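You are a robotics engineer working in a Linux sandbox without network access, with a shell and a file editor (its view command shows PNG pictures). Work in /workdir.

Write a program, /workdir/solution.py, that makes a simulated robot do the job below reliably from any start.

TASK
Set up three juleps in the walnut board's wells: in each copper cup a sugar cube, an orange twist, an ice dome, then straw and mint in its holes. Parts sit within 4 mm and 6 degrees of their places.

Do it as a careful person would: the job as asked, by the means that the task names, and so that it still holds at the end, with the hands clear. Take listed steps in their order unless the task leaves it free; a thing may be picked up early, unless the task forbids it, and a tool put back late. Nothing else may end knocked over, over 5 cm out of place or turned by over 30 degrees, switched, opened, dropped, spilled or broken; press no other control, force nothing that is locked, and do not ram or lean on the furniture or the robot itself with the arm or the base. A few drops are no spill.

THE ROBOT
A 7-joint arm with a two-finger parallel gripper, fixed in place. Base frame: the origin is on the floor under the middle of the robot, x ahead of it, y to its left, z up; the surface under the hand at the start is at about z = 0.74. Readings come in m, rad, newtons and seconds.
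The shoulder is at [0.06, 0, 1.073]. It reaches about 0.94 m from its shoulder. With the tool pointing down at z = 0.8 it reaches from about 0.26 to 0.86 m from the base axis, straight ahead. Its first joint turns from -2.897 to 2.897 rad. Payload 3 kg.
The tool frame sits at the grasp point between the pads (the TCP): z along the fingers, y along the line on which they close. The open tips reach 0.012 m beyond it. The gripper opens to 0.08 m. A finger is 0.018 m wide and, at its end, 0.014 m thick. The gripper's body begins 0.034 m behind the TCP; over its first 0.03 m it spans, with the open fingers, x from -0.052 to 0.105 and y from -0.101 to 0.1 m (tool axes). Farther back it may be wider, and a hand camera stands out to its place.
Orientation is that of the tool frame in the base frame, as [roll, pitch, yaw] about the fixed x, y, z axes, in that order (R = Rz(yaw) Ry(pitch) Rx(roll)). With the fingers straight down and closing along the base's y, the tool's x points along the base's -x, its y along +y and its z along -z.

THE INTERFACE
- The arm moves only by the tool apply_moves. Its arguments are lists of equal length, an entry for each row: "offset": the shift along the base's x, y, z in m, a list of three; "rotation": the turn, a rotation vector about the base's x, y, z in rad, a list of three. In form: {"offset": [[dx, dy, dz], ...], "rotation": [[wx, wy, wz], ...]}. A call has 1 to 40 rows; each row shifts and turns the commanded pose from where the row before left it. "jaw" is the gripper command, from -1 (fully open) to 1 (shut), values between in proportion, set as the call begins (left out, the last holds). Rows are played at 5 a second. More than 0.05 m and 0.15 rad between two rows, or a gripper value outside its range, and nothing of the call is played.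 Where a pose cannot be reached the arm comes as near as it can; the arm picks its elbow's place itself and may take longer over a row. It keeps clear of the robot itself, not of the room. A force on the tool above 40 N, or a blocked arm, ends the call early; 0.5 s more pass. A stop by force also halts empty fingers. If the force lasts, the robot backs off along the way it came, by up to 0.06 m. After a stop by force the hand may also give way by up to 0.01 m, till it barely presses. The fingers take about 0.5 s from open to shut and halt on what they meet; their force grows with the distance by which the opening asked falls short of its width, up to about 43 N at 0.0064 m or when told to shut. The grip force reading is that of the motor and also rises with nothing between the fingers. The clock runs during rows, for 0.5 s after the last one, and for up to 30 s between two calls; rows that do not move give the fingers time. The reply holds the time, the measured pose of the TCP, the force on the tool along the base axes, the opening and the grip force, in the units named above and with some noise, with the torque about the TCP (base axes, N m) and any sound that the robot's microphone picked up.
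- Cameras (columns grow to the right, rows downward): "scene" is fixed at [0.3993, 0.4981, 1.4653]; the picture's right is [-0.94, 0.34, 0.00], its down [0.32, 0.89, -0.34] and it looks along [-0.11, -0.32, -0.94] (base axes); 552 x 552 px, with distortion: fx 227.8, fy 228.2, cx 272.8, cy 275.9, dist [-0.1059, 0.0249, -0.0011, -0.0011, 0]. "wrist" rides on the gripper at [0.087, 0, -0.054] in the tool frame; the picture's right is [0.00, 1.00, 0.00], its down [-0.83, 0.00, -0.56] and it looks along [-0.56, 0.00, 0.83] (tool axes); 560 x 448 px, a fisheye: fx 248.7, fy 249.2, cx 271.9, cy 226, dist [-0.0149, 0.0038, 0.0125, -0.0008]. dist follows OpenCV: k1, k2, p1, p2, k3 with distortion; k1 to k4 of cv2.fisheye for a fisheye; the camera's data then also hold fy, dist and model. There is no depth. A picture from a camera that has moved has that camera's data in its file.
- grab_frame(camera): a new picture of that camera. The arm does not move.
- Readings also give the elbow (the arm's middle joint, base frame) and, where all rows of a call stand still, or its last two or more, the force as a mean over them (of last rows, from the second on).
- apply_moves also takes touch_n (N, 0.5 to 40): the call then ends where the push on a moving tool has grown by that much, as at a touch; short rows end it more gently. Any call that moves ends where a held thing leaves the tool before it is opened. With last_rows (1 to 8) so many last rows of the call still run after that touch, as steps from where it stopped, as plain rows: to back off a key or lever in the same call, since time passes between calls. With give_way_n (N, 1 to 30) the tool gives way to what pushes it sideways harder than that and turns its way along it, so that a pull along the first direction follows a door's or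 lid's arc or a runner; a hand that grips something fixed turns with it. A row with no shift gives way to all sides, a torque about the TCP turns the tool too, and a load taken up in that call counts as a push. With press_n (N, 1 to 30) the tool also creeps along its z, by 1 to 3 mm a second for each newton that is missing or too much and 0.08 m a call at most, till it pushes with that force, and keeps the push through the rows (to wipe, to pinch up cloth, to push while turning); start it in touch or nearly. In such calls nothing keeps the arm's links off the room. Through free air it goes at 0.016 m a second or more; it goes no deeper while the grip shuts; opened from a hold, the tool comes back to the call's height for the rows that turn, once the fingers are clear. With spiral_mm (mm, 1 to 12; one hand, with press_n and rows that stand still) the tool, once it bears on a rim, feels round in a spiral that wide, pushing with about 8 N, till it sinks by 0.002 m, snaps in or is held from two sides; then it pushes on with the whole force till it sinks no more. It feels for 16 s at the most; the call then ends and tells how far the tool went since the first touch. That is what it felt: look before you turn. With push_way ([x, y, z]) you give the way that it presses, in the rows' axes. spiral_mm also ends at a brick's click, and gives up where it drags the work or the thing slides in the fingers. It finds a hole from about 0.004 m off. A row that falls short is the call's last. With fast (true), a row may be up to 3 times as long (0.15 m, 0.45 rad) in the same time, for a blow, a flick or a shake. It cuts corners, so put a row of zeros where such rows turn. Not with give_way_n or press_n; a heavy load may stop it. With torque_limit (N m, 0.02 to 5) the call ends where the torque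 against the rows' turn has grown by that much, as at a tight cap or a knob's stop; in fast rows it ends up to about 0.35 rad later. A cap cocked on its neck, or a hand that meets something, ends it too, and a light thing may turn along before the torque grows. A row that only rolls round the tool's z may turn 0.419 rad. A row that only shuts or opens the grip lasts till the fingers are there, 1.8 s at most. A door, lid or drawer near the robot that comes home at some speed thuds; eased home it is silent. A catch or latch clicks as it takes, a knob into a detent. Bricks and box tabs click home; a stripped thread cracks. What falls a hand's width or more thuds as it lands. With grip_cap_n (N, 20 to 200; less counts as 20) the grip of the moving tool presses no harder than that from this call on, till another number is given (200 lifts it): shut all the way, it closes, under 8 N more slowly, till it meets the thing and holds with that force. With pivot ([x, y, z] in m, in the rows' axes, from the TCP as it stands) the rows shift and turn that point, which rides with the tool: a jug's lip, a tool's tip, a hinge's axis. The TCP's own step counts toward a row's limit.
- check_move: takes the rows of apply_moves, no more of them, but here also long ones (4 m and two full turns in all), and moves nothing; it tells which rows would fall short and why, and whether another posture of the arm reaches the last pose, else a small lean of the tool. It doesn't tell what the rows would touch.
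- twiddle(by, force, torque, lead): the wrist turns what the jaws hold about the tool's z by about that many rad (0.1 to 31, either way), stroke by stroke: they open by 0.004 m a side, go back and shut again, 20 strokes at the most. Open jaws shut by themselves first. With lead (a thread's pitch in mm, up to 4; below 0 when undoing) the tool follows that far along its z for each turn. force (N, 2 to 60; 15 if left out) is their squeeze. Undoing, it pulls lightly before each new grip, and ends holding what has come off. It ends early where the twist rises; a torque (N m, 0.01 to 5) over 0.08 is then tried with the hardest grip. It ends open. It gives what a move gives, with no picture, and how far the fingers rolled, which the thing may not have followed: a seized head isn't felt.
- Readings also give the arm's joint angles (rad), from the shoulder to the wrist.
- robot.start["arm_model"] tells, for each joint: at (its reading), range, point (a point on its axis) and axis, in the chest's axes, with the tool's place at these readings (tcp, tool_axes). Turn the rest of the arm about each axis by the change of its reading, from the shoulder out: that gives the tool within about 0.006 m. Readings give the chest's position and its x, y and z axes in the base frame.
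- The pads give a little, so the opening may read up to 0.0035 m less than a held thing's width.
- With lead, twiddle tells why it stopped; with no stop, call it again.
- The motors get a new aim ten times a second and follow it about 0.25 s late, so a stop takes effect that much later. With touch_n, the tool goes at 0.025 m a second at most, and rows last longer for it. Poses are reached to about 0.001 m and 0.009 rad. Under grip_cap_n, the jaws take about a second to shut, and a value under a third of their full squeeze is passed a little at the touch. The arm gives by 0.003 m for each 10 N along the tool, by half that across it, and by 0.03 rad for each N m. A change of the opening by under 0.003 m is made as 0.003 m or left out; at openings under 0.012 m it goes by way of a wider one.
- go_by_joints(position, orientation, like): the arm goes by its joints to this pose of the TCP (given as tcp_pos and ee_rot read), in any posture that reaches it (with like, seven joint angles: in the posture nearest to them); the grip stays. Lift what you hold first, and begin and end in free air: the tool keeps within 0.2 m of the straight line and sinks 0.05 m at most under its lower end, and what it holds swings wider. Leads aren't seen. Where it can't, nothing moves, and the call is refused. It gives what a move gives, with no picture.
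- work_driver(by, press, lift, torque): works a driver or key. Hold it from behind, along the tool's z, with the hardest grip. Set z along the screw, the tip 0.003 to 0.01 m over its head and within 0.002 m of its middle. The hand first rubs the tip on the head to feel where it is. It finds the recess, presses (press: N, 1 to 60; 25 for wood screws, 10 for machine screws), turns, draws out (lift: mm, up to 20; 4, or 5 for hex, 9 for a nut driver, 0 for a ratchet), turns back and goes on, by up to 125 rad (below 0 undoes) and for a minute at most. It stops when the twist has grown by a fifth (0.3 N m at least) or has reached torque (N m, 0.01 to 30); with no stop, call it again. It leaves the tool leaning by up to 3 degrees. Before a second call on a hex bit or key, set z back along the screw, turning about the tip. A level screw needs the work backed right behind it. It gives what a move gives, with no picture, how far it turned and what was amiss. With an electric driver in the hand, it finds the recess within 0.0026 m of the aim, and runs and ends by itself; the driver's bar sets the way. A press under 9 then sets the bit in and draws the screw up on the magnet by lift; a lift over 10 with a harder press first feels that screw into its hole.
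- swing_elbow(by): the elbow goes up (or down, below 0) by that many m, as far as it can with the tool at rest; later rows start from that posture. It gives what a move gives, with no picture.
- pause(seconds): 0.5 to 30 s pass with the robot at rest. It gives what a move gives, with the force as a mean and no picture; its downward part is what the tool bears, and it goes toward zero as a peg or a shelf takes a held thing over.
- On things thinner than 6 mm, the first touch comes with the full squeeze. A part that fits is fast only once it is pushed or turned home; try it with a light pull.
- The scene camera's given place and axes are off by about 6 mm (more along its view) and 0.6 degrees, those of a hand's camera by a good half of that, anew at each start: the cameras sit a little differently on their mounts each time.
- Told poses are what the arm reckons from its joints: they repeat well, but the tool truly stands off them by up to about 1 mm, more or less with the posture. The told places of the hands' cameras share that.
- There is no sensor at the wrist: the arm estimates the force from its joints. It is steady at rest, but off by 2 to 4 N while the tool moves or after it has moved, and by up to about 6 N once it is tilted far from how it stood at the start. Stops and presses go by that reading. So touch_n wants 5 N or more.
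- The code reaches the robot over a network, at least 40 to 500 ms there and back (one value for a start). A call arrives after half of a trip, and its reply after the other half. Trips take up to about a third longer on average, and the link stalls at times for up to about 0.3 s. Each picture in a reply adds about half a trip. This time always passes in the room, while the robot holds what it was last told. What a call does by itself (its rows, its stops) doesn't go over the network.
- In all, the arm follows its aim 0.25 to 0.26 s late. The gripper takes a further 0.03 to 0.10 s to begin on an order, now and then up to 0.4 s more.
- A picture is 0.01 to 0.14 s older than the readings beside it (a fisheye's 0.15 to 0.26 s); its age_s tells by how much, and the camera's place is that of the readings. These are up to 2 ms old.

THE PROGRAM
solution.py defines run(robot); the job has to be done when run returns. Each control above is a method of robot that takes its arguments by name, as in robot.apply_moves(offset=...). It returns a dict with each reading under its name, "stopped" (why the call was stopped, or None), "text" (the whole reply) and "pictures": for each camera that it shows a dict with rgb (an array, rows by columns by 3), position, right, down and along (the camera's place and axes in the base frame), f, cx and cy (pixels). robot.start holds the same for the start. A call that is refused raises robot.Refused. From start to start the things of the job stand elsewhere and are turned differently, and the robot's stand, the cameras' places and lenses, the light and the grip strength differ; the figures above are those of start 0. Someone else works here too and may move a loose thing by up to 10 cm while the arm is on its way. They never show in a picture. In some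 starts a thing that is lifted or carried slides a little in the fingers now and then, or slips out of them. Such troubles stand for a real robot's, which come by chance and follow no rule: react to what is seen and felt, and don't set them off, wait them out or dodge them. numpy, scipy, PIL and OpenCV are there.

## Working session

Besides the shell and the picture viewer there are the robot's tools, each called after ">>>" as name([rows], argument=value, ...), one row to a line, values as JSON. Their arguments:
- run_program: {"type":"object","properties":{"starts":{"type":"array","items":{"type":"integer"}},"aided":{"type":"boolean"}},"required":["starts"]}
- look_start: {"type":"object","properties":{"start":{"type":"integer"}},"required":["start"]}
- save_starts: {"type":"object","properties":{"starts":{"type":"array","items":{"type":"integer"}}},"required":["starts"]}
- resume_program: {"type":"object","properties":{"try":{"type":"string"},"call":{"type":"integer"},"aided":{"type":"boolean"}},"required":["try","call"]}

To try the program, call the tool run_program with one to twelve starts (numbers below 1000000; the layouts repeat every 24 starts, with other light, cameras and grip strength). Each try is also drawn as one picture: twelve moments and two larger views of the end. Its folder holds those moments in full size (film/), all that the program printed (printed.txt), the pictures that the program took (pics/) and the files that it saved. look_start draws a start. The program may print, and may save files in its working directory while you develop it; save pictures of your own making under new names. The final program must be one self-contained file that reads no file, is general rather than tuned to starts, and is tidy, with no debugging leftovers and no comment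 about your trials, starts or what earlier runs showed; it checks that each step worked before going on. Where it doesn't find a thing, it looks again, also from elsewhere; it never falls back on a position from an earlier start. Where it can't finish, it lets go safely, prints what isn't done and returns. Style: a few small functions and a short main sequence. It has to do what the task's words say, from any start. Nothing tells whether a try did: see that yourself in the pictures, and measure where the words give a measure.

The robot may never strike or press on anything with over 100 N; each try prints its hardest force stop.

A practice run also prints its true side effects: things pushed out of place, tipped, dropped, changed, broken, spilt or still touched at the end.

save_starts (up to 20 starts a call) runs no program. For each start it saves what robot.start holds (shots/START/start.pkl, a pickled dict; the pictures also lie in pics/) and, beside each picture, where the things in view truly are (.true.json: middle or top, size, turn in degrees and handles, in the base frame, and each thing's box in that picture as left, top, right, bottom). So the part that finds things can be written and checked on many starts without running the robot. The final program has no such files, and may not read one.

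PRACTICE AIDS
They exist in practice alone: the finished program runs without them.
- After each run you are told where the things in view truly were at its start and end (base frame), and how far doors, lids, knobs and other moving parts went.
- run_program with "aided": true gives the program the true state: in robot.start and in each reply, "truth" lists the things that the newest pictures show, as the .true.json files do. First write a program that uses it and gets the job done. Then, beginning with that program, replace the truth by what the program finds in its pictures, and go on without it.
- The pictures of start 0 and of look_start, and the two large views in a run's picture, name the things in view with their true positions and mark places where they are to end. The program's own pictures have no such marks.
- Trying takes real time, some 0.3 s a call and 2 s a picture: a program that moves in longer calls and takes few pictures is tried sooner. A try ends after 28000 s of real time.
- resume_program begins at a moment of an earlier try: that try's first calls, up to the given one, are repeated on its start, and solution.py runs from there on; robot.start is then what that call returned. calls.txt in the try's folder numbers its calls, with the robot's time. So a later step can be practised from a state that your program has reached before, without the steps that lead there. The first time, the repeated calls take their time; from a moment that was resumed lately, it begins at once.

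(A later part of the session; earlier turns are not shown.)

```bash
cd /workdir && cat src/c_pic.py src/d_cal.py src/g_room.py src/h_plan.py
```

```text
# ------------------------------------------------------------------ pictures

class Picture:
    """A picture of the hand camera, with the mapping between its pixels and the room."""

    def __init__(self, data, tool, width, mount, white):
        self.rgb = np.asarray(data["rgb"], np.float32)
        self.gray = (self.rgb / white).mean(2).astype(np.float32)
        tones = np.log(cv2.GaussianBlur(self.rgb, (0, 0), 0.6) / white + 0.04).astype(np.float32)
        self.light, self.red, self.blue = tones.mean(2), tones[..., 0] - tones[..., 1], tones[..., 2] - tones[..., 1]
        self.tool, self.width = tool, width
        self.told_place = np.array(data["position"], float)
        self.told_axes = Rotation.from_matrix([data["right"], data["down"], data["along"]]).as_matrix()
        self.K = np.array([[data["f"], 0, data["cx"]], [0, data["fy"], data["cy"]], [0, 0, 1.0]])
        self.dist = np.array(data["dist"], float)
        self.remount(mount)
        self.free = self.free_pixels()

    def remount(self, mount):
        """Applies the camera's measured offset from its told place: a turn and a shift in its own axes."""
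        self.axes = turn(mount[:3]) @ self.told_axes
        self.place = self.told_place + mount[3:] @ self.told_axes

    def pixels(self, points):
        v = (points - self.place) @ self.axes.T
        r = np.hypot(v[..., 0], v[..., 1]) + 1e-9
        a = np.arctan2(r, v[..., 2])
        a2, k = a * a, self.dist
        scale = a * (1 + a2 * (k[0] + a2 * (k[1] + a2 * (k[2] + a2 * k[3])))) / r
        scale = np.where(a < 1.4, scale, 10 / r)
        return v[..., :2] * scale[..., None] * self.K.diagonal()[:2] + self.K[:2, 2]

    def own_rays(self, pixels):
        flat = cv2.fisheye.undistortPoints(np.array(pixels, float).reshape(-1, 1, 2), self.K, self.dist)
        return unit(np.c_[flat.reshape(-1, 2), np.ones(len(flat))]).reshape(np.shape(pixels)[:-1] + (3,))

    def rays(self, pixels):
        return self.own_rays(pixels) @ self.axes

    def on_level(self, pixels, z):
        rays = self.rays(pixels)
        return self.place + rays * (z - self.place[2]) / np.minimum(rays[..., 2:], -1e-3)

    def cover(self, mask, points):
        """Clears the pixels behind a convex body."""
        outline = cv2.convexHull(np.round(self.pixels(np.asarray(points))).astype(np.int32))
        cv2.fillConvexPoly(mask, outline, 0)

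    def free_pixels(self):
        """The pixels that show the room: inside the lens circle and not hidden by the hand."""
        rows, columns = np.indices(self.rgb.shape[:2])
        radius = np.hypot(columns - self.K[0, 2], rows - self.K[1, 2])
        mask = (radius < 1.08 * self.K[0, 0]).astype(np.uint8)
        edge = self.pixels(self.tool([[0.021, y, -0.030] for y in np.linspace(-0.14, 0.14, 29)]))
        mask[rows > np.interp(columns, edge[:, 0], edge[:, 1])] = 0
        for side in (-1, 1):
            for part in ([(0.014, -0.002, 0.016), (-0.012, -0.002, 0.018)],
                         [(-0.004, -0.002, 0.016), (-0.024, 0.002, 0.028), (-0.036, 0.002, 0.028)]):
                self.cover(mask, self.tool([[x, side * (self.width / 2 + y), z] for z, *ys in part
                                                 for y in ys for x in (-0.012, 0.012)]))
        mask[[0, -1]] = mask[:, [0, -1]] = 0
        return mask

    def sample(self, image, points):
        """The values of one of this picture's layers where the points show."""
        return self.at(image, self.pixels(points))

    def view_of(self, points):
        """Where the points show, and how much this picture counts there."""
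        pixels, offset = self.pixels(points), self.place - points
        square = (offset ** 2).sum(-1)
        return pixels, self.at(self.free, pixels) * np.maximum(offset[..., 2], 0.0) ** 2 / square ** 2

    @staticmethod
    def at(image, pixels):
        flat = pixels.reshape(-1, 2).astype(np.float32)
        padded = np.resize(flat, (-(-len(flat) // 256), 256, 2))
        values = cv2.remap(image, padded, None, cv2.INTER_LINEAR)
        return values.reshape((-1,) + image.shape[2:])[:len(flat)].reshape(pixels.shape[:-1] + image.shape[2:])


class Grid:
    """Square cells over a patch of the counter."""

    def __init__(self, middle, reach, cell):
        self.cell = cell
        self.size = 2 * int(round(reach / cell)) + 1
        self.corner = np.array(middle[:2]) - cell * (self.size // 2)

    def points(self, z):
        rows, columns = np.indices((self.size, self.size))
        return self.place(np.stack([columns, rows], -1), z)

    def place(self, cells, z):
        flat = self.corner + np.asarray(cells) * self.cell
        return np.concatenate([flat, np.broadcast_to(z, flat.shape[:-1])[..., None]], -1)

    def cells(self, points):
        return (np.asarray(points)[..., :2] - self.corner) / self.cell

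    def mean(self, image, inside, reach, yaw=0.0):
        """The mean of an image round each cell, over the offsets x, y (turned by yaw) where inside(x, y) holds."""
        count = int(reach / self.cell) + 1
        y, x = np.mgrid[-count:count + 1, -count:count + 1] * self.cell
        mask = inside(np.cos(yaw) * x + np.sin(yaw) * y, np.cos(yaw) * y - np.sin(yaw) * x).astype(np.float32)
        return cv2.filter2D(image, -1, mask / mask.sum())

    def ring(self, image, inner, outer):
        return self.mean(image, lambda x, y: (np.hypot(x, y) >= inner) & (np.hypot(x, y) <= outer), outer)

    def box(self, image, yaw, length, width):
        return self.mean(image, lambda x, y: (abs(x) <= length) & (abs(y) <= width), np.hypot(length, width), yaw)

    def best(self, score, yaws, z):
        """The top value, place and yaw of a score that depends on a yaw."""
        scores = np.array([score(yaw) for yaw in yaws])
        k, row, column = np.unravel_index(scores.argmax(), scores.shape)
        return scores.max(), self.place([column, row], z), yaws[k]

    def peaks(self, score, least, spacing, z, most=12):
        """The places of a score's local maxima, the highest first."""
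        top = ndimage.maximum_filter(score, int(2 * spacing / self.cell) + 1)
        cells = np.argwhere((score >= top) & (score > least))
        cells = cells[np.argsort(-score[tuple(cells.T)])]
        return [self.place(cell[::-1], z) for cell in cells[:most]]


def blend(pictures, layers, points):
    """The mean over the pictures of what their layers show at the points."""
    total = weights = 0.0
    for picture, layer in zip(pictures, layers):
        pixels, weight = picture.view_of(points)
        values = picture.at(layer, pixels)
        total = total + values * (weight[..., None] if layer.ndim == 3 else weight)
        weights = weights + weight
    return (total / ((weights[..., None] if layers[0].ndim == 3 else weights) + 1e-3)).astype(np.float32)


# ------------------------------------------------------------------ the camera's mount

def matched_pixels(pictures):
    """Pixel pairs that show the same spot in two pictures, as (first, second, pixels, pixels)."""
    sift, features, pairs = cv2.SIFT_create(1500, contrastThreshold=0.015), [], []
    for picture in pictures:
        grid = Grid(picture.on_level(picture.K[:2, 2], COUNTER), 0.42, 0.0012)
        pixels = picture.pixels(grid.points(COUNTER))
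        gray = np.uint8(picture.at(picture.rgb.mean(2), pixels))
        mask = cv2.erode(picture.at(picture.free, pixels), np.ones((11, 11)))
        keys, codes = sift.detectAndCompute(gray, mask)
        spots = grid.place(np.reshape([key.pt for key in keys], (-1, 2)) - 0.25, COUNTER)
        features.append((picture.pixels(spots), codes))
    for i, j in zip(*np.triu_indices(len(pictures), 1)):
        if min(len(features[i][0]), len(features[j][0])) > 10:
            matches = cv2.BFMatcher().knnMatch(features[i][1], features[j][1], 2)
            good = np.array([(a.queryIdx, a.trainIdx) for a, b in matches if a.distance < 0.7 * b.distance])
            if len(good) > 10 and np.linalg.norm(pictures[i].place - pictures[j].place) > 0.05:
                pairs.append((pictures[i], pictures[j], features[i][0][good[:, 0]], features[j][0][good[:, 1]]))
    return pairs


def crossing(place_a, rays_a, place_b, rays_b):
    """Where pairs of rays pass each other, and how far apart, as an angle."""
    normal = np.cross(rays_a, rays_b)
    square = (normal ** 2).sum(-1) + 1e-9
    along_a = (np.cross(place_b - place_a, rays_b) * normal).sum(-1) / square
    along_b = (np.cross(place_b - place_a, rays_a) * normal).sum(-1) / square
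    points = (place_a + along_a[..., None] * rays_a + place_b + along_b[..., None] * rays_b) / 2
    return points, ((place_b - place_a) * normal).sum(-1) / np.sqrt(square) / np.hypot(along_a, along_b)


def step_edge(profile):
    """Where a profile rises most steeply, in samples."""
    slope = ndimage.gaussian_filter1d(profile, 3.0, order=1)
    return float(np.argmax(slope))


def pad_marks(pictures):
    """Pixels on the outer edge and on the tip of each finger's dark pad."""
    picture = pictures[0]
    image = np.percentile([p.rgb.mean(2) for p in pictures], 70, axis=0).astype(np.float32)
    span, marks = np.arange(-0.007, 0.007, 0.0001), []
    for side in (-1, 1):
        y, z = np.meshgrid(picture.width / 2 + PAD[1] + span, PAD[2] + span)
        spots = picture.pixels(picture.tool(np.stack([0 * y + PAD[0], side * y, z], -1)))
        patch = picture.at(image, spots)
        outer = step_edge(patch[10:45].mean(0))
        inside = max(int(outer) - 35, 15)
        tip = step_edge(patch[:, inside - 15:inside + 15].mean(1))
        marks.append((side, spots[30, int(outer)], spots[int(tip), inside]))
    return marks


def calibrate(pictures):
    """The camera's offset on its mount, from spots seen in several pictures and from the finger pads."""
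    pairs = [(a, a.own_rays(u), b, b.own_rays(v)) for a, b, u, v in matched_pixels(pictures)]
    first, marks = pictures[0], pad_marks(pictures)

    def meetings(mount):
        for picture in pictures:
            picture.remount(mount)
        found = [crossing(a.place, u @ a.axes, b.place, v @ b.axes) for a, u, b, v in pairs]
        return np.vstack([f[0] for f in found]), np.concatenate([f[1] for f in found])

    def on_pad(pixel):
        lens, ray = first.tool.inverse()(first.place), first.rays(pixel) @ first.tool.R
        return lens + ray * (PAD[0] - lens[0]) / ray[0]

    def misfit(mount):
        gaps = meetings(mount)[1][likely]
        pads = [(side * on_pad(outer)[1] - first.width / 2 - PAD[1], on_pad(tip)[2] - PAD[2])
                for side, outer, tip in marks]
        return np.r_[250 * gaps, np.repeat(1000 * np.ravel(pads), 10), mount / 0.02]

    points, gaps = meetings(np.zeros(6))
    likely = (np.abs(gaps) < 0.04) & (np.abs(points[:, 2] - COUNTER - 0.12) < 0.16)
    mount = least_squares(misfit, np.zeros(6), loss="cauchy", f_scale=0.4, x_scale=0.001).x
    meetings(mount)
    return mount


def white_of(frames):
    """The colour of the counter's marble in this light."""
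    colours = np.vstack([np.reshape(frame["rgb"], (-1, 3))[::17] for frame in frames]).astype(float)
    level = colours.mean(1)
    return np.median(colours[(level > np.percentile(level, 55)) & (level < np.percentile(level, 90))], axis=0)


# ------------------------------------------------------------------ what stands on the counter

class Pair:
    """The heights that two pictures, taken side by side from one level, show by stereo."""
    CELL, LEVEL, RANGE = 0.0013, COUNTER - 0.012, 128

    def __init__(self, a, b):
        self.lens, base = a.place, apart(a.place, b.place)
        self.along = heading(bearing(b.place - a.place))
        self.across = np.cross(UP, self.along)
        x, y = np.meshgrid(np.arange(-0.3 - self.RANGE * self.CELL, 0.4, self.CELL), np.arange(-0.36, 0.36, self.CELL))
        plane = at_height(a.place, self.LEVEL) + x[..., None] * self.along + y[..., None] * self.across
        self.corner = plane[0, 0]
        spots = [picture.pixels(plane) for picture in (a, b)]
        left, right = (np.uint8(np.clip(110 * np.sqrt(p.at(p.rgb, at) / 50), 0, 255)) for p, at in zip((a, b), spots))
        matcher = cv2.StereoSGBM_create(0, self.RANGE, 5, P1=300, P2=2400, disp12MaxDiff=1, uniquenessRatio=10,
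                                        speckleWindowSize=60, speckleRange=2, mode=cv2.STEREO_SGBM_MODE_SGBM_3WAY)
        shift = matcher.compute(left, right) / 16.0
        free = [cv2.erode(p.at(p.free, at), np.ones((7, 7))) > 0 for p, at in zip((a, b), spots)]
        rows, columns = np.indices(shift.shape)
        known = (shift > 0) & free[0] & free[1][rows, np.clip(columns - shift.astype(int), 0, columns)]
        rise = shift * self.CELL / (base + shift * self.CELL)
        points = plane + (self.lens - plane) * rise[..., None]
        self.height = np.where(known, points[..., 2], np.nan).astype(np.float32)
        raised = points[..., 2] > COUNTER + 0.012
        self.points = np.vstack([points[::2, ::2][(known & raised)[::2, ::2]],
                                 points[::12, ::12][(known & ~raised)[::12, ::12]]])

    def gap(self, points):
        """How far below the points the surface is seen, along the lines of sight; nan where unknown."""
        spot = self.lens + (points - self.lens) * ((self.LEVEL - self.lens[2]) / (points[:, 2:] - self.lens[2]))
        cells = np.round([(spot - self.corner) @ self.across / self.CELL, (spot - self.corner) @ self.along / self.CELL])
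        return points[:, 2] - ndimage.map_coordinates(self.height, cells, order=0, cval=np.nan)


def surfaces(pictures):
    """Points on the counter and on what stands there, where the stereo pairs of a row of pictures agree."""
    pairs = [Pair(a, b) for a, b in zip(pictures, pictures[1:])
             if 0.03 < apart(a.place, b.place) < 0.12 and abs(a.place[2] - b.place[2]) < 0.004]
    points = np.vstack([pair.points for pair in pairs])
    points = points[np.unique(np.round(points / 0.003) @ [1e6, 1e3, 1], return_index=True)[1]]
    agree = through = 0
    for pair in pairs:
        gap = pair.gap(points)
        agree, through = agree + (np.abs(gap) < 0.005), through + (gap > 0.012)
    return points[(agree >= 3) & (agree > 0.8 * through)]


def with_cards(points, middle, far):
    """Carries the leaning cards at the back on up to their tops, which lie too near the camera for stereo."""
    cards = points[((points - middle) @ far > 0.15) & (points[:, 2] > COUNTER + 0.045)][::3]
    slope = UP + np.tan(np.radians(30)) * far
    return np.vstack([points] + [(cards + rise * slope)[cards[:, 2] + rise < 1.01] for rise in np.arange(0, 0.22, 0.01)])


def hand_skin(width):
    """Points on the fingers, the gripper's body, the camera and the wrist, in the tool frame."""
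    boxes = [([-0.021, -0.102, -0.044], [0.021, 0.102, -0.034], 0.005),
             ([-0.032, -0.104, -0.1], [0.032, 0.104, -0.042], 0.006),
             ([-0.052, -0.021, -0.085], [0.11, 0.021, -0.041], 0.006)]
    for side in (-1, 1):
        for back, front, thick in ((0.002, FINGERTIP, 0.015), (-0.01, 0.002, 0.02), (-0.034, -0.01, 0.026)):
            boxes.append(([-PAD[0], side * width / 2, back], [PAD[0], side * (width / 2 + thick), front], 0.004))
    wrist = [radius * circle(40) - back * UP for back, radius in zip(np.arange(0.1, 0.3, 0.01), [0.047] * 5 + [0.062] * 15)]
    return np.vstack([box_skin(*box) for box in boxes] + wrist)


class Relief:
    """The height of everything on the counter, to keep the hand and its load clear of it."""
    MARGINS = (0.0, 0.003, 0.006, 0.010, 0.016)
    FINES = (12.0, 3.0, 1.2, 0.5, 0.2)

    def __init__(self, points, parts, middle):
        self.grid = Grid(middle, 0.8, 0.002)
        low = points[:, 2] < COUNTER + 0.018
        self.counter = cv2.morphologyEx(self.drawn(points), cv2.MORPH_CLOSE, self.disc(0.02)) > 0
        own = cv2.dilate(self.drawn(np.vstack([part.pose(skin(part.kind)) for part in parts])), self.disc(0.011))
        dish = self.drawn(np.array([part.pose(0.02 * UP) for part in parts if part.kind in (CUBE, TWIST)]).reshape(-1, 3))
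        dish = cv2.dilate(dish, self.disc(0.045))
        self.taken = (dish > 0) | (own > COUNTER + 0.06)
        own = np.maximum(own + 0.008, dish)
        self.fixed = cv2.dilate(self.drawn(points[~low & (points[:, 2] > own[self.cells(points)])]), np.ones((2, 2)))
        self.stand(parts)

    def disc(self, radius):
        size = 2 * int(np.ceil(radius / self.grid.cell)) + 1
        return cv2.getStructuringElement(cv2.MORPH_ELLIPSE, (size, size))

    def cells(self, points):
        cells = np.clip(np.round(self.grid.cells(points)).astype(int), 0, self.grid.size - 1)
        return cells[..., 1], cells[..., 0]

    def drawn(self, points):
        image = np.zeros((self.grid.size, self.grid.size), np.float32)
        np.maximum.at(image, self.cells(points), points[:, 2].astype(np.float32))
        return image

    def stand(self, parts):
        """Takes these parts as standing among the fixed things."""
        heights = np.maximum(self.fixed, self.drawn(np.vstack([part.pose(skin(part.kind)) for part in parts])))
        self.ceilings = [cv2.dilate(heights, self.disc(margin)) + margin for margin in self.MARGINS]
        return self

    def fine(self, points):
        """A cost that grows as the points come near to anything, or to what stands above them."""
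        if points[:, 2].min() < COUNTER + 0.001:
            return np.inf
        cells = self.cells(points)
        depths = [(ceiling[cells] - points[:, 2]).max() for ceiling in self.ceilings]
        return sum(fine * (0.3 + 0.7 * ramp(depth, 0, 0.015)) for fine, depth in zip(self.FINES, depths) if depth > 0)

    def open_spots(self):
        """Places on the bare counter, those with the most room round them first."""
        def room(blocked):
            return cv2.distanceTransform(np.uint8(~blocked), cv2.DIST_L2, 5) * self.grid.cell

        level = np.minimum(room(~self.counter), room(self.taken | (self.ceilings[0] > 0)))
        return self.grid.peaks(np.minimum(level, 0.09) + 0.2 * np.minimum(room(self.ceilings[0] > COUNTER + 0.04), 0.2)
                               + 0.01 * level, 0.06, 0.02, COUNTER, most=60)

    def headroom(self, points):
        """How far the points have to be raised to pass over everything."""
        return (np.maximum(self.ceilings[-1][self.cells(points)], COUNTER + 0.03) - points[:, 2]).max()


# ------------------------------------------------------------------ choosing a grip

def tips(pose):
    """The corners of the fingertips, seen along the line on which they close."""
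    return pose([[-PAD[0], 0, FINGERTIP], [PAD[0], 0, FINGERTIP]])


def grasp_on(kind, height, tilt, yaw):
    """The tool's pose in a part's frame. A stalk is taken near the fingertips, so that they clear the counter."""
    grasp = Pose(height * UP, facing(yaw, tilt))
    if kind is MINT:
        return grasp.shifted(heading(yaw) * (0.008 - (tips(grasp) @ heading(yaw)).max()))
    return grasp


def crown_grasps(stalk):
    """Tool poses that take a lying stalk by its leaves from any side, with the fingers beside its stem."""
    crown, poses = stalk.pose(CROWN * UP), []
    for yaw in np.arange(ROUND) * 2 * np.pi / ROUND:
        across, along = -stalk.way @ heading(yaw), abs(stalk.way @ heading(yaw + np.pi / 2)) + 1e-6
        aside = max(0.0, PAD[0] + 0.002 + (STEM_RADIUS - np.hypot(0.010 * along, 0.016 * across) * abs(across)) / along)
        for tilt in (0.0, 0.25, -0.25, 0.5, -0.5):
            pose = Pose(crown - np.sign(across) * aside * heading(yaw), facing(yaw, tilt))
            poses.append(pose.shifted(UP * (crown[2] - 0.011 - tips(pose)[:, 2].min())))
    return poses


def parting(kind):
    """The opening that lets go of a part."""
    return kind.opening if kind in (CUP, DOME) else kind.width + 0.005


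def release_pose(kind, seat, grasp):
    """The tool's pose for letting go of a part over its seat, with the fingertips just clear of a cup's rim."""
    pose = seat @ grasp
    if kind in (CUBE, TWIST, DOME):
        rim = seat.p[2] - kind.seat[2] + CUP_HEIGHT
        return pose.shifted(UP * (rim + 0.0015 - tips(pose)[:, 2].min()))
    return pose.shifted(UP * {STRAW.name: 0.002, MINT.name: 0.028}.get(kind.name, 0.0))


class Planner:
    """Weighs tool poses by the room round the hand and by the arm's reach."""
    LIMIT = 9.0

    def __init__(self, joints, relief):
        self.joints, self.relief = joints, relief

    def cost(self, pose, hand):
        lean = np.arccos(np.clip(-pose.R[2, 2], -1, 1))
        if lean > 1.55:
            return np.inf
        return max(self.relief.fine(pose(hand)), self.relief.fine(pose.backed(0.04)(hand))) + 0.3 * lean ** 2

    def reaches(self, pose):
        inward = -0.02 * heading(self.joints.azimuth(pose.p))
        return all(self.joints.solve(near) is not None
                   for near in (pose, pose.backed(0.04), pose.shifted(0.05 * UP), pose.shifted(0.12 * UP + inward)))

    def costs(self, poses, opening, within=4.0):
        """The cost of each pose; those out of reach, and those much worse than the best, count as impossible."""
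        hand = hand_skin(opening)
        costs, best = np.array([self.cost(pose, hand) for pose in poses]), np.inf
        for k in np.argsort(costs):
            if costs[k] < min(self.LIMIT, best + within) and self.reaches(poses[k]):
                best = min(best, costs[k])
            else:
                costs[k] = np.inf
        return costs

    def best(self, poses, opening):
        """The least cost among the poses, and the pose that has it."""
        costs = self.costs(poses, opening, 0.0)
        return costs.min(), poses[costs.argmin()]

    def grasp(self, part, seat, at_pick, at_seat):
        """The cost of the best way to take a part to its seat, the grasp, and the seat's turn that goes with it,
        given what else stands about at either end."""
        kind, best = part.kind, (np.inf, None, 0.0)
        yaws = np.arange(kind.sides) * 2 * np.pi / kind.sides
        spin = np.abs(wrap(yaws[:, None] - yaws))
        alike = np.abs(wrap(spin, 2 * np.pi / kind.turns)) < 1e-6
        turning = np.where(alike, 0.0 if kind.turns == ROUND else 2.0 * (spin > 0.1), np.inf)
        grasps = [[grasp_on(kind, *grip, yaw) for yaw in yaws] for grip in kind.grips]
        self.relief.stand(at_pick)
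        picks = [self.costs([part.pose @ grasp for grasp in row], kind.opening) + 0.1 * rank
                 for rank, row in enumerate(grasps)]
        self.relief.stand(at_seat)
        for row, pick in zip(grasps, picks):
            if pick.min() < best[0]:
                total = pick[:, None] + turning + self.costs([release_pose(kind, seat, g) for g in row], parting(kind))
                i, j = np.unravel_index(total.argmin(), total.shape)
                if total[i, j] < best[0]:
                    best = total[i, j], row[i], yaws[j] - yaws[i]
        return best
```

```bash
cd /workdir && cat src/e_find.py src/f_stick.py
```

```text
# ------------------------------------------------------------------ finding things by their edges

def steepest(profiles, span):
    """Where each profile rises most steeply, and by how much per metre."""
    slope = ndimage.gaussian_filter1d(profiles, 1.5, order=1, mode="nearest") / (span[1] - span[0])
    rows, best = np.arange(len(slope)), np.clip(slope.argmax(1), 1, len(span) - 2)
    before, top, after = slope[rows, best - 1], slope[rows, best], slope[rows, best + 1]
    shift = np.clip(0.5 * (before - after) / np.minimum(before - 2 * top + after, -1e-9), -1, 1)
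    return span[best] + shift * (span[1] - span[0]), top


def fit_outline(pictures, outline, guess, slack, reaches=(0.005, 0.0025), shows=None):
    """Fits an outline's figures to dark-to-bright edges; tells the share of the outline that was met.

    outline(figures) gives level edges as points, each with the direction to its brighter side.
    """
    figures = guess = np.array(guess, float)
    slack = np.array(slack)
    for reach in reaches:
        points, normals = outline(figures)
        span, marks = np.linspace(-reach, reach, 21), []
        for picture in pictures:
            pixels, weight = picture.view_of(points[:, None] + span[:, None] * normals[:, None])
            offset, rise = steepest(picture.at(picture.gray, pixels), span)
            weight = weight.min(1) * (shows(picture, points, normals) if shows else 1.0)
            marks += [np.c_[np.arange(len(points)), np.tile(picture.place, (len(points), 1)),
                            points + offset[:, None] * normals, weight, rise][weight > 0]]
        marks = np.vstack(marks)
        if len(marks) < 12:
            return guess, 0.0
        index, lens, spot, clear = marks[:, 0].astype(int), marks[:, 1:4], marks[:, 4:7], ramp(marks[:, 8], 4, 20)
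        weight = marks[:, 7] / marks[:, 7].max()

        def gaps(figures):
            points, normals = (part[index] for part in outline(figures))
            met = lens + (spot - lens) * ((points[:, 2] - lens[:, 2]) / (spot[:, 2] - lens[:, 2]))[:, None]
            return ((met - points) * normals).sum(1) / 0.0005

        def misfit(figures):
            gap = gaps(figures)
            return np.r_[np.sqrt(weight * clear) * gap / (1 + gap ** 2) ** 0.35, (figures - guess) / slack]

        figures = least_squares(misfit, figures, x_scale=slack, max_nfev=30).x
    return figures, np.average(clear * (np.abs(gaps(figures)) < 2), weights=weight)


def rectangle(half_length, half_width, step):
    """Points round a rectangle, short of its corners, with their outward directions."""
    points, normals = [], []
    for side in (-1, 1):
        for t in np.linspace(-0.75, 0.75, max(int(1.5 * half_length / step), 5)):
            points.append([t * half_length, side * half_width, 0.0])
            normals.append([0.0, side, 0.0])
        for t in np.linspace(-0.75, 0.75, max(int(1.5 * half_width / step), 5)):
            points.append([side * half_length, t * half_width, 0.0])
            normals.append([side, 0.0, 0.0])
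    return np.array(points), np.array(normals)


def far_side(picture, points, normals):
    """Tells which edges of a top face stand free against what lies behind them."""
    return ((points - picture.place) * normals).sum(1) > 0.0


def fit_board(pictures, middle, yaw):
    points, normals = rectangle(*BOARD_SIZE[:2], 0.004)
    sides, ways = len(points), circle(36)
    points = np.vstack([points] + [ways * WELL_RADIUS + [k * WELL_PITCH, 0, 0] for k in (-1, 0, 1)])
    normals = np.vstack([normals, ways, ways, ways])
    well = np.arange(len(points)) >= sides

    def outline(f):
        grown = points + normals * np.where(well, f[4], f[3])[:, None]
        return grown @ turn(f[2] * UP).T + [f[0], f[1], COUNTER + BOARD_SIZE[2]], normals @ turn(f[2] * UP).T

    f, share = fit_outline(pictures, outline, [*middle[:2], yaw, 0, 0], [0.01, 0.01, 0.1, 1e-4, 1e-4],
                           (0.008, 0.004, 0.0025), lambda *edge: far_side(*edge) | well)
    return Part(BOARD, at_height(f, COUNTER), f[2], quality=share)


def find_boards(pictures, middle, reach):
    grid, (length, width, height) = Grid(middle, reach + BOARD_SIZE[0], 0.003), BOARD_SIZE
    walnut = blend(pictures, [ramp(p.red, 0.07, 0.15) * ramp(p.light, -0.15, -0.35) * ramp(p.blue, -0.42, -0.28)
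                              for p in pictures], grid.points(COUNTER + height))
    score, middle, yaw = grid.best(
        lambda yaw: 3 * grid.box(walnut, yaw, length, width) - 2 * grid.box(walnut, yaw, length + 0.01, width + 0.01),
        np.radians(np.arange(0, 180, 2)), COUNTER)
    return sure([fit_board(pictures, middle, yaw)] if score > 0.6 else [], 0.35)


def sure(parts, least):
    """The parts that were seen well enough, the best first, each once."""
    kept = []
    for part in sorted(parts, key=lambda part: -part.quality):
        if part.quality >= least and all(np.linalg.norm(part.middle - other.middle) > 0.008 for other in kept):
            kept.append(part)
    return kept


def fit_cup(pictures, rim):
    ways = circle(48)
    f, share = fit_outline(pictures, lambda f: (f[:3] + ways * f[3], ways), [*rim, CUP_MOUTH],
                           [0.01, 0.01, 0.002, 0.0003])
    return Part(CUP, f[:3] - CUP_HEIGHT * UP, quality=share)


def find_cups(pictures, middle, reach, floor=COUNTER):
    grid = Grid(middle, reach + 0.035, 0.002)
    inside = blend(pictures, [ramp(p.light, -0.7, -1.4) * ramp(p.red - p.blue, 0.0, 0.2) for p in pictures],
                   grid.points(floor + CUP_HEIGHT))
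    score = grid.ring(inside, 0.019, 0.026) - grid.ring(inside, 0.030, 0.035)
    return sure([fit_cup(pictures, rim) for rim in grid.peaks(score, 0.3, 0.03, floor + CUP_HEIGHT)], 0.5)


def fit_dome(pictures, middle, yaw):
    ways, side = np.tile(circle(20), (2, 1)), np.repeat([-1.0, 1.0], 20)
    slope = np.outer(0.45 * side * ways[:, 0], UP)

    def outline(f):
        points = np.outer(side * HOLE_OFFSET, [1, 0, 0]) + (ways - slope) * f[4]
        return points @ turn(f[3] * UP).T + f[:3], ways @ turn(f[3] * UP).T

    f, share = fit_outline(pictures, outline, [*middle, yaw, HOLE_RADIUS], [0.005, 0.005, 0.002, 0.3, 0.0003],
                           (0.003, 0.002))
    return Part(DOME, f[:3] - HOLE_HEIGHT * UP, f[3], quality=share)


def find_domes(pictures, middle, reach, floor=COUNTER + FLOOR):
    grid, z = Grid(middle, reach + 0.022, 0.0012), floor + HOLE_HEIGHT
    gray, cool = cv2.split(blend(pictures, [np.dstack([p.gray, p.blue - p.red]) for p in pictures], grid.points(z)))
    around = grid.ring(gray, 0.006, 0.009)
    score = (1 - grid.ring(gray, 0.0, 0.0035) / (around + 0.05)) * ramp(around, 0.35, 0.6)
    holes = grid.peaks(score * ramp(grid.ring(cool, 0.006, 0.009), 0.02, 0.1), 0.15, 0.006, z)
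    return sure([fit_dome(pictures, (a + b) / 2, bearing(b - a)) for i, a in enumerate(holes) for b in holes[:i]
                 if abs(apart(a, b) - 2 * HOLE_OFFSET) < 0.004], 0.7)


def fit_cube(pictures, top):
    grid, half = Grid(top, 0.02, 0.0005), CUBE_SIDE / 2
    gray = blend(pictures, [p.gray for p in pictures], grid.points(top[2]))
    _, top, yaw = grid.best(lambda yaw: grid.box(gray, yaw, half, half) - grid.box(gray, yaw, 0.01, 0.01),
                            np.radians(np.arange(0, 90, 5)), top[2])
    points, normals = rectangle(half, half, 0.001)

    def outline(f):
        return (points + normals * f[4]) @ turn(f[3] * UP).T + f[:3], -normals @ turn(f[3] * UP).T

    f, share = fit_outline(pictures, outline, [*top, yaw, 0.0], [0.003, 0.003, 0.0005, 0.2, 0.0003], (0.002, 0.0015),
                           lambda picture, points, normals: np.where(far_side(picture, points, -normals), 1.0, 0.3))
    return Part(CUBE, f[:3] - CUBE_SIDE * UP, f[3], quality=share)


def find_cubes(pictures, middle, reach, floor=COUNTER + FLOOR):
    grid = Grid(middle, reach + 0.017, 0.0012)
    white = blend(pictures, [np.minimum(p.gray, 1.1) * ramp(p.red - p.blue, 0.3, 0.15) for p in pictures],
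                  grid.points(floor + CUBE_SIDE))
    score = grid.ring(white, 0.0, 0.006) - grid.ring(white, 0.012, 0.017)
    return sure([fit_cube(pictures, top) for top in grid.peaks(score, 0.25, 0.008, floor + CUBE_SIDE)], 0.72)


def peel(picture):
    return ramp(picture.red, 0.15, 0.4) * ramp(picture.blue, -0.15, -0.5)


def fit_twist(pictures, top):
    grid = Grid(top, 0.022, 0.0005)
    orange = blend(pictures, [peel(p) * np.minimum(p.gray / 0.5, 1.2) for p in pictures], grid.points(top[2]))

    def bands(x, y):
        return (abs(y) < 0.0075) & (abs(abs(x + 0.21 * y) - 0.005) < 0.0042)

    def beside(x, y):
        return (abs(y) < 0.011) & (abs(x + 0.21 * y) < 0.013) & ~bands(x, y)

    score, top, yaw = grid.best(
        lambda yaw: grid.mean(orange, bands, 0.015, yaw) - grid.mean(orange, beside, 0.019, yaw),
        np.radians(np.arange(0, 180, 3)), top[2])
    tails = [top + side * turn(yaw * UP) @ [0.011, 0.003, 0.0] - 0.008 * UP for side in (1, -1)]
    pale = blend(pictures, [p.gray * ramp(p.blue, 0.0, -0.15) * (1 - peel(p)) for p in pictures], np.array(tails))
    yaw += np.pi * (pale[1] > pale[0])
    return Part(TWIST, top + 0.0012 * heading(yaw) - TWIST_TOP * UP, yaw, quality=score)


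def find_twists(pictures, middle, reach, floor=COUNTER + FLOOR):
    grid = Grid(middle, reach + 0.018, 0.0012)
    orange = blend(pictures, [peel(p) for p in pictures], grid.points(floor + TWIST_TOP))
    score = grid.ring(orange, 0.0, 0.007) - 1.5 * grid.ring(orange, 0.014, 0.018)
    return sure([fit_twist(pictures, top) for top in grid.peaks(score, 0.5, 0.008, floor + TWIST_TOP)], 0.45)


# ------------------------------------------------------------------ finding straws and stalks

def leaf(picture):
    return ramp(np.minimum(-1.5 * picture.red - 0.6 * picture.blue, -0.9 * picture.blue + 0.05), 0.08, 0.32)


def soot(picture):
    return ramp(picture.light, -0.6, -1.3) * ramp(picture.red, 0.3, 0.15)


def thin(layer):
    """What is left of a layer without its broad patches."""
    return cv2.morphologyEx(layer, cv2.MORPH_TOPHAT, cv2.getStructuringElement(cv2.MORPH_ELLIPSE, (19, 19)))


def agreed_points(pictures, layers, middle, reach):
    """Points in the room on which the marked pixels of several pictures agree."""
    rng, cloud, levels = np.random.default_rng(0), [], COUNTER + np.arange(0.001, 0.14, 0.002)
    wide = [cv2.dilate(layer, np.ones((2, 2))) for layer in layers]
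    for picture, layer in zip(pictures, layers):
        smooth = cv2.GaussianBlur(layer, (0, 0), 1.5)
        crest = (smooth >= cv2.dilate(smooth, np.ones((1, 3)))) | (smooth >= cv2.dilate(smooth, np.ones((3, 1))))
        pixels = np.argwhere(crest & (layer > 0.5) & (picture.free > 0))[:, ::-1]
        if len(pixels):
            ground = picture.on_level(pixels, COUNTER + 0.03)
            pixels = pixels[np.maximum(np.abs(ground - middle)[:, :2].max(1) - reach,
                                       np.linalg.norm(ground - picture.place, axis=1) - 0.5) < 0.03]
        if len(pixels):
            pixels = rng.permutation(pixels)[:700]
            rays = picture.rays(pixels)[:, None]
            points = picture.place + rays * (levels[:, None] - picture.place[2]) / rays[..., 2:]
            others = [k for k, other in enumerate(pictures) if other is not picture]
            support = blend([pictures[k] for k in others], [wide[k] for k in others], points)
            cloud.append(points[np.arange(len(points)), support.argmax(1)][support.max(1) > 0.45])
    return np.vstack(cloud + [np.zeros((0, 3))])


def straight_runs(cloud, most=8):
    """Stretches of a stick's length that a cloud covers well, as their middle and direction."""
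    rng, runs = np.random.default_rng(0), []
    if len(cloud):
        cloud = cloud[np.unique(np.round(cloud / 0.002), axis=0, return_index=True)[1]]
    while len(cloud) > 10 and len(runs) < most:
        best = (0, None)
        for a in cloud[rng.integers(len(cloud), size=150)]:
            near = cloud[np.linalg.norm(cloud - a, axis=1) < 0.1] - a
            ways = unit(rng.permutation(near[np.linalg.norm(near, axis=1) > 0.03])[:30])
            along = ways @ near.T
            close = (near ** 2).sum(1) - along ** 2 < 0.0025 ** 2
            for k in np.argsort(-close.sum(1))[:6]:
                covered = len(np.unique(np.round(along[k, close[k]] / 0.004)))
                if covered > best[0]:
                    best = (covered, near[close[k]] + a)
        if best[0] < 9:
            break
        middle = best[1].mean(0)
        way = np.linalg.svd(best[1] - middle, full_matrices=False)[2][0]
        runs.append((middle, way))
        along = (cloud - middle) @ way
        cloud = cloud[(np.linalg.norm(cloud - middle - np.outer(along, way), axis=1) > 0.007) | (abs(along) > 0.1)]
    return runs


def fit_line(pictures, layers, start, end, radius):
    """Fits a stretch of a stick to the stripes that it makes in the pictures; tells the share that was met."""
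    share = 0.0
    for reach in (0.005, 0.003):
        way, steps = unit(end - start), np.linspace(0, 1, 24)[:, None]
        points, span, marks = start + steps * (end - start), np.arange(-40, 41) * (reach + 2 * radius) / 40, []
        stripe = np.where(np.abs(span) < radius, 1.0, -1.0)[np.abs(span) < 2 * radius]
        for picture, layer in zip(pictures, layers):
            across = unit(np.cross(way, points - picture.place))
            pixels, weight = picture.view_of(points[:, None] + span[:, None] * across[:, None])
            slant = np.linalg.norm(np.cross(way, unit(points - picture.place)), axis=1)
            match = ndimage.correlate1d(picture.at(layer, pixels), 2 * stripe / len(stripe), mode="nearest")
            match[:, np.abs(span) > reach] = -1.0
            crest = np.maximum(match - 0.7 * match.max(1, keepdims=True), 0.0) + 1e-9
            spot = points + across * (crest @ span / crest.sum(1))[:, None]
            normal = unit(np.cross(way, spot - picture.place))
            marks.append(np.c_[steps, normal, (normal * spot).sum(1), weight.min(1) * slant ** 2, match.max(1)])
        marks = np.vstack(marks)
        step, normal, level = marks[:, :1], marks[:, 1:4], marks[:, 4]
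        weight, clear = marks[:, 5] / (marks[:, 5].max() + 1e-9), ramp(marks[:, 6], 0.15, 0.45)
        rows = np.c_[(1 - step) * normal, step * normal]
        ends = prior = np.r_[start, end]
        for _ in range(8):
            gap = (rows @ ends - level) / 0.0006
            trust = weight * clear / (1 + gap ** 2)
            ends = prior + np.linalg.solve((rows.T * trust) @ rows + 0.01 * np.eye(6), (rows.T * trust) @ (level - rows @ prior))
        start, end = ends[:3], ends[3:]
        share = (weight * clear * (np.abs(gap) < 2)).sum() / (weight.sum() + 1e-9)
    return start, end, share


def line_end(pictures, layers, guess, way, reach):
    """Where a stripe that runs along way stops, near the guess, and how sharply."""
    span = np.arange(-reach, reach, 0.0004)
    profile = blend(pictures, layers, guess + np.outer(span, way))
    drop = -ndimage.gaussian_filter1d(profile, 5.0, order=1, mode="nearest")
    return guess + span[drop.argmax()] * way, drop.max() * 12.5


def fit_mint(pictures, middle, way):
    """The stalk whose stem runs through middle."""
    layers, span = [leaf(p) for p in pictures], np.arange(-0.11, 0.11, 0.002)
    line = middle + np.outer(span, way)
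    green = [ramp(-1.5 * p.red - 0.6 * p.blue, 0.12, 0.3) for p in pictures]
    bulk = ndimage.gaussian_filter1d(blend(pictures, green, line[:, None] + ring_round(way, 0.007)).mean(1), 2.5)
    core, options = blend(pictures, layers, line), []
    for side in (1, -1):
        behind = side * (span[:, None] - span)
        stem = (behind > 0.015) & (behind < CROWN)
        score = np.minimum(bulk, 0.6) + 0.2 * bulk + (stem * (core - bulk)).sum(1) / 47
        options.append((score.max(), side, score.argmax()))
    _, side, at = max(options)
    low, high, share = fit_line(pictures, layers, line[at] - 0.1 * side * way, line[at] - 0.022 * side * way, STEM_RADIUS)
    way = unit(high - low)
    foot, sharp = line_end(pictures, layers, low - 0.011 * way, -way, 0.008)
    if sharp < 0.3:
        foot = low + (0.1 - CROWN) * way
    return Part(MINT, foot, bearing(way), way, quality=share * (bulk[at] > 0.3))


def find_mint(pictures, middle, reach):
    cloud = agreed_points(pictures, [thin(leaf(p)) for p in pictures], middle, reach + 0.06)
    return sure([fit_mint(pictures, *run) for run in straight_runs(cloud)], 0.42)


def fit_straw(pictures, middle, way):
    """The straw that runs through middle, measured from its upper end."""
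    layers, way = [soot(p) for p in pictures], way * np.sign(way[2] + 1e-9)
    low, high, _ = fit_line(pictures, layers, middle - 0.025 * way, middle + 0.025 * way, STRAW_RADIUS)
    way = unit(high - low)
    line = (low + high) / 2 + np.outer(np.arange(-0.02, 0.11, 0.002), way)
    stripe = blend(pictures, layers, line) - blend(pictures, layers, line[:, None] + ring_round(way, 0.009)).mean(1)
    top = line[np.argmax(np.cumsum(stripe - 0.25))]
    low, high, share = fit_line(pictures, layers, top - 0.08 * way, top - 0.008 * way, STRAW_RADIUS)
    way = unit(high - low)
    top, _ = line_end(pictures, layers, high + 0.008 * way, way, 0.012)
    foot = top - STICK * way
    if way[2] > 0.95 and abs(foot[2] - COUNTER - 0.012) < 0.014:
        return Part(STRAW, foot + (COUNTER + 0.006 - foot[2]) * way, way=way, quality=share)
    return Part(STRAW, foot, way=way, quality=0.0)


def find_straws(pictures, middle, reach):
    cloud = agreed_points(pictures, [thin(soot(p)) for p in pictures], middle, reach)
    return sure([fit_straw(pictures, *run) for run in straight_runs(cloud)], 0.6)


FINDERS = {BOARD.name: find_boards, CUP.name: find_cups, CUBE.name: find_cubes, TWIST.name: find_twists,
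           DOME.name: find_domes, STRAW.name: find_straws, MINT.name: find_mint}


def find(kind, pictures, middle, reach):
    """The loose things of a kind that the pictures show within reach of a place, the best seen first."""
    return [part for part in FINDERS[kind.name](pictures, middle, reach) if apart(part.middle, middle) < reach]
```

```bash
cd /workdir && cat dev.py mk.sh t13.py exp/s1.py; ls exp runs data
```

```text
import glob,pickle,time,sys
exec(''.join(open(f).read() for f in sorted(glob.glob('/workdir/src/*.py'))))
COUNTER=0.74
def loadset(s,mount=None):
    d=pickle.load(open(f'/workdir/data/s{s}.pkl','rb'))
    if mount is None:
        try: mount=pickle.load(open('/workdir/data/mounts.pkl','rb'))[s]
        except Exception: mount=np.zeros(6)
    white=white_of([v['pic'] for v in d['views']])
    P=[Picture(v['pic'],Pose(v['p'],v['R']),v['width'],mount,white) for v in d['views']]
    return P,d
def truth(d,name): return [t for t in d['truth'] if name in t['name']]
def save(f,im): cv2.imwrite('/workdir/v/'+f,np.clip(im,0,255).astype(np.uint8)[...,::-1] if im.ndim==3 else np.clip(im,0,255).astype(np.uint8))
def tile(ims,cols):
    ims=list(ims)
    while len(ims)%cols: ims.append(np.zeros_like(ims[0]))
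    return np.vstack([np.hstack(ims[i:i+cols]) for i in range(0,len(ims),cols)])
np.set_printoptions(linewidth=170,suppress=True,precision=2)
#!/bin/bash
# usage: mk.sh extra.py  -> solution.py = src/* + extra
cat src/*.py "$@" > solution.py
from dev import *
import os
def scene(s):
    f=f'/workdir/data/scene{s}.pkl'
    if os.path.exists(f): d=pickle.load(open(f,'rb'))
    else:
        P,d0=loadset(s); o,n=d0['o'],d0['n']; mid=o-0.1*heading(n)-0.03*heading(n+np.pi/2)
        parts=[(k.name,f.pose.p,f.pose.R) for k in KINDS for f in find(k,P[7:],mid,0.45)[:3]]
        d=dict(o=o,n=n,parts=parts,points=surfaces(P[7:]),start={k:v for k,v in d0['start'].items() if k!='pictures'}); pickle.dump(d,open(f,'wb'))
    parts=[]
    for name,p,R in d['parts']:
        q=Part([k for k in KINDS if k.name==name][0],p); q.pose=Pose(p,R); parts.append(q)
    return d,parts
KINDS=(BOARD,CUP,CUBE,TWIST,DOME,STRAW,MINT)
if __name__=='__main__':
  for s in map(int,sys.argv[1:]):
    d,parts=scene(s); o,n=d['o'],d['n']; K=Kinematics(d['start']); t=time.time()
    rel=Relief(with_cards(d['points'],o,heading(n)),parts,o); pl=Planner(K,rel)
    board=parts[0].face(n-np.pi/2); loose=parts[1:]; placed=[]; J=[{} for _ in range(3)]; print(s)
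    if abs(wrap(board.yaw-n+np.pi/2))>1.05: board.face(n)
    for kind,ks in [(k,(2,1,0)) for k in KINDS[1:5]]+[(kd,(k,)) for k in (2,1,0) for kd in (STRAW,MINT)]:
        txt=''
        for k in ks:
            host={CUP.name:board,STRAW.name:J[k].get(DOME.name),MINT.name:J[k].get(DOME.name)}.get(kind.name) or J[k][CUP.name]
            seat=host.pose@Pose(np.array(kind.seat)+(kind is CUP)*np.array([(k-1)*WELL_PITCH,0,0]),np.eye(3))
            opts=[]
            for p in loose:
                if p.kind is kind:
                    if kind.turns in(2,4): p.face(n-np.pi/2)
                    others=[board]+[q for q in loose+placed if q is not p]
                    opts.append((*pl.grasp(p,seat,others,[q for q in others if q is not host or kind in (CUP,STRAW,MINT)]),p))
            if not opts: continue
            c,g,spin,p=min(opts,key=lambda x:x[0]); loose.remove(p)
            if g is None:
                txt+=' | NONE at %s'%np.round([(p.middle-o)@heading(n+np.pi/2),(p.middle-o)@heading(n)],2)
                if kind is MINT:
                    rel.stand([board]+loose+placed); c,a=pl.best(crown_grasps(p),0.042); txt+=' crown %.1f yaw %.0f lean %.2f'%(c,np.degrees(wrap(K.split(a)[1]-n)),np.linalg.norm(K.split(a)[0]))
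                    txt+=' puts '+str([round(float(pl.best([release_pose(kind,seat,grasp_on(kind,*gr,y)) for y in np.arange(24)*np.pi/12],parting(kind))[0]),1) for gr in kind.grips])
            else:
                a=p.pose@g; b=seat.spun(spin)@g
                txt+=' | %.1f tilt %.2f pick yaw %.0f put yaw %.0f'%(c,np.arccos(-g.R[2,2])*-np.sign(g.R[2,0]),np.degrees(wrap(K.split(a)[1]-n)),np.degrees(wrap(K.split(b)[1]-board.yaw-np.pi/2)))
            p.pose=seat; placed.append(p); J[k][kind.name]=p
        print('  %-12s'%kind.name,txt)
    print('  %.0fs'%(time.time()-t))

import pickle
def run(robot):
    a=Arm(robot); K=a.joints; out=[]
    def look(c,yaw,tilt):
        for pull,more in [(pull,more) for pull in np.arange(0,0.3,0.02) for more in (0,0.15,0.3)]:
            R=facing(yaw,tilt+more); p=c-pull*heading(K.azimuth(c))-R@LENS
            if K.solve(p,R) is not None: break
        a.move((p,R),(p,R),(p,R))
        r=robot.grab_frame(camera='wrist'); out.append(dict(pic=r['pictures']['wrist'],p=a.p,R=a.R,width=a.width))
    for az,r,yaw in [(-0.1,0.42,0),(0.15,0.55,0.7),(0.4,0.45,0),(0.6,0.58,-0.7),(0.85,0.45,0),(1.05,0.58,0.7),(1.35,0.45,0)]:
        look(K.shoulder*[1,1,0]+r*heading(az)+1.14*UP,az+yaw,-0.15)
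    white=white_of([v['pic'] for v in out])
    P=[Picture(v['pic'],(v['p'],v['R']),v['width'],np.zeros(6),white) for v in out]
    mount,_=calibrate(P)
    D=sorted([d for d in find_domes(P,np.array([0.45,0.3,0]),0.55) if d[1]>0.6],key=lambda d:-d[1])
    print(len(D),[np.round(d[1:],2) for d in D])
    C=np.array([d[0][:3] for d in D[:3]]); o=C.mean(0)*[1,1,0]; w=np.linalg.svd((C-C.mean(0))[:,:2])[2][0]
    n=bearing(o)+wrap(bearing(w)+np.pi/2-bearing(o),np.pi); v=heading(n); u=heading(n+np.pi/2)
    for vv,us,yaw,tilt in [(-0.21,np.linspace(0.32,-0.38,11),0,-0.25),(-0.03,np.linspace(-0.38,0.32,11),0,-0.25),(0.1,np.linspace(0.26,-0.3,9),np.pi,-0.25)]:
        for k,uu in enumerate(us): look(o+uu*u+(vv+0.02*(-1)**k)*v+1.07*UP,n+yaw,tilt)
    pickle.dump(dict(views=out,truth=robot.start['truth'],o=o,n=n,start={k:v for k,v in robot.start.items()}),open('survey.pkl','wb'))
data:
mounts.pkl
s0.pkl
s1.pkl
s10.pkl
s11.pkl
s12.pkl
s13.pkl
s14.pkl
s15.pkl
s16.pkl
s17.pkl
s18.pkl
s19.pkl
s2.pkl
s20.pkl
s21.pkl
s22.pkl
s23.pkl
s3.pkl
s4.pkl
s5.pkl
s51.pkl
s57.pkl
s6.pkl
s64.pkl
s7.pkl
s70.pkl
s8.pkl
s9.pkl
scene51.pkl
scene57.pkl
scene64.pkl
scene70.pkl

exp:
common.py
e1.py
e2.py
e3.py
e4.py
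e5.py
e6.py
e7.py
s1.py

runs:
003_start12
004_start17
005_start17
006_start22
007_start11
008_start24
008_start28
008_start30
009_start25
009_start26
009_start27
009_start29
009_start31
009_start32
009_start33
009_start34
009_start35
009_start36
009_start37
010_start38
010_start39
010_start40
010_start41
010_start42
010_start43
010_start44
010_start45
010_start46
010_start47
011_start3
012_start6
013_start3
014_start0
014_start10
014_start18
014_start22
014_start23
014_start5
014_start7
014_start8
015_start18
016_start18
017_start18
018_start18
019_start51
019_start57
019_start64
019_start70
020_start16
021_start17
022_start17
```

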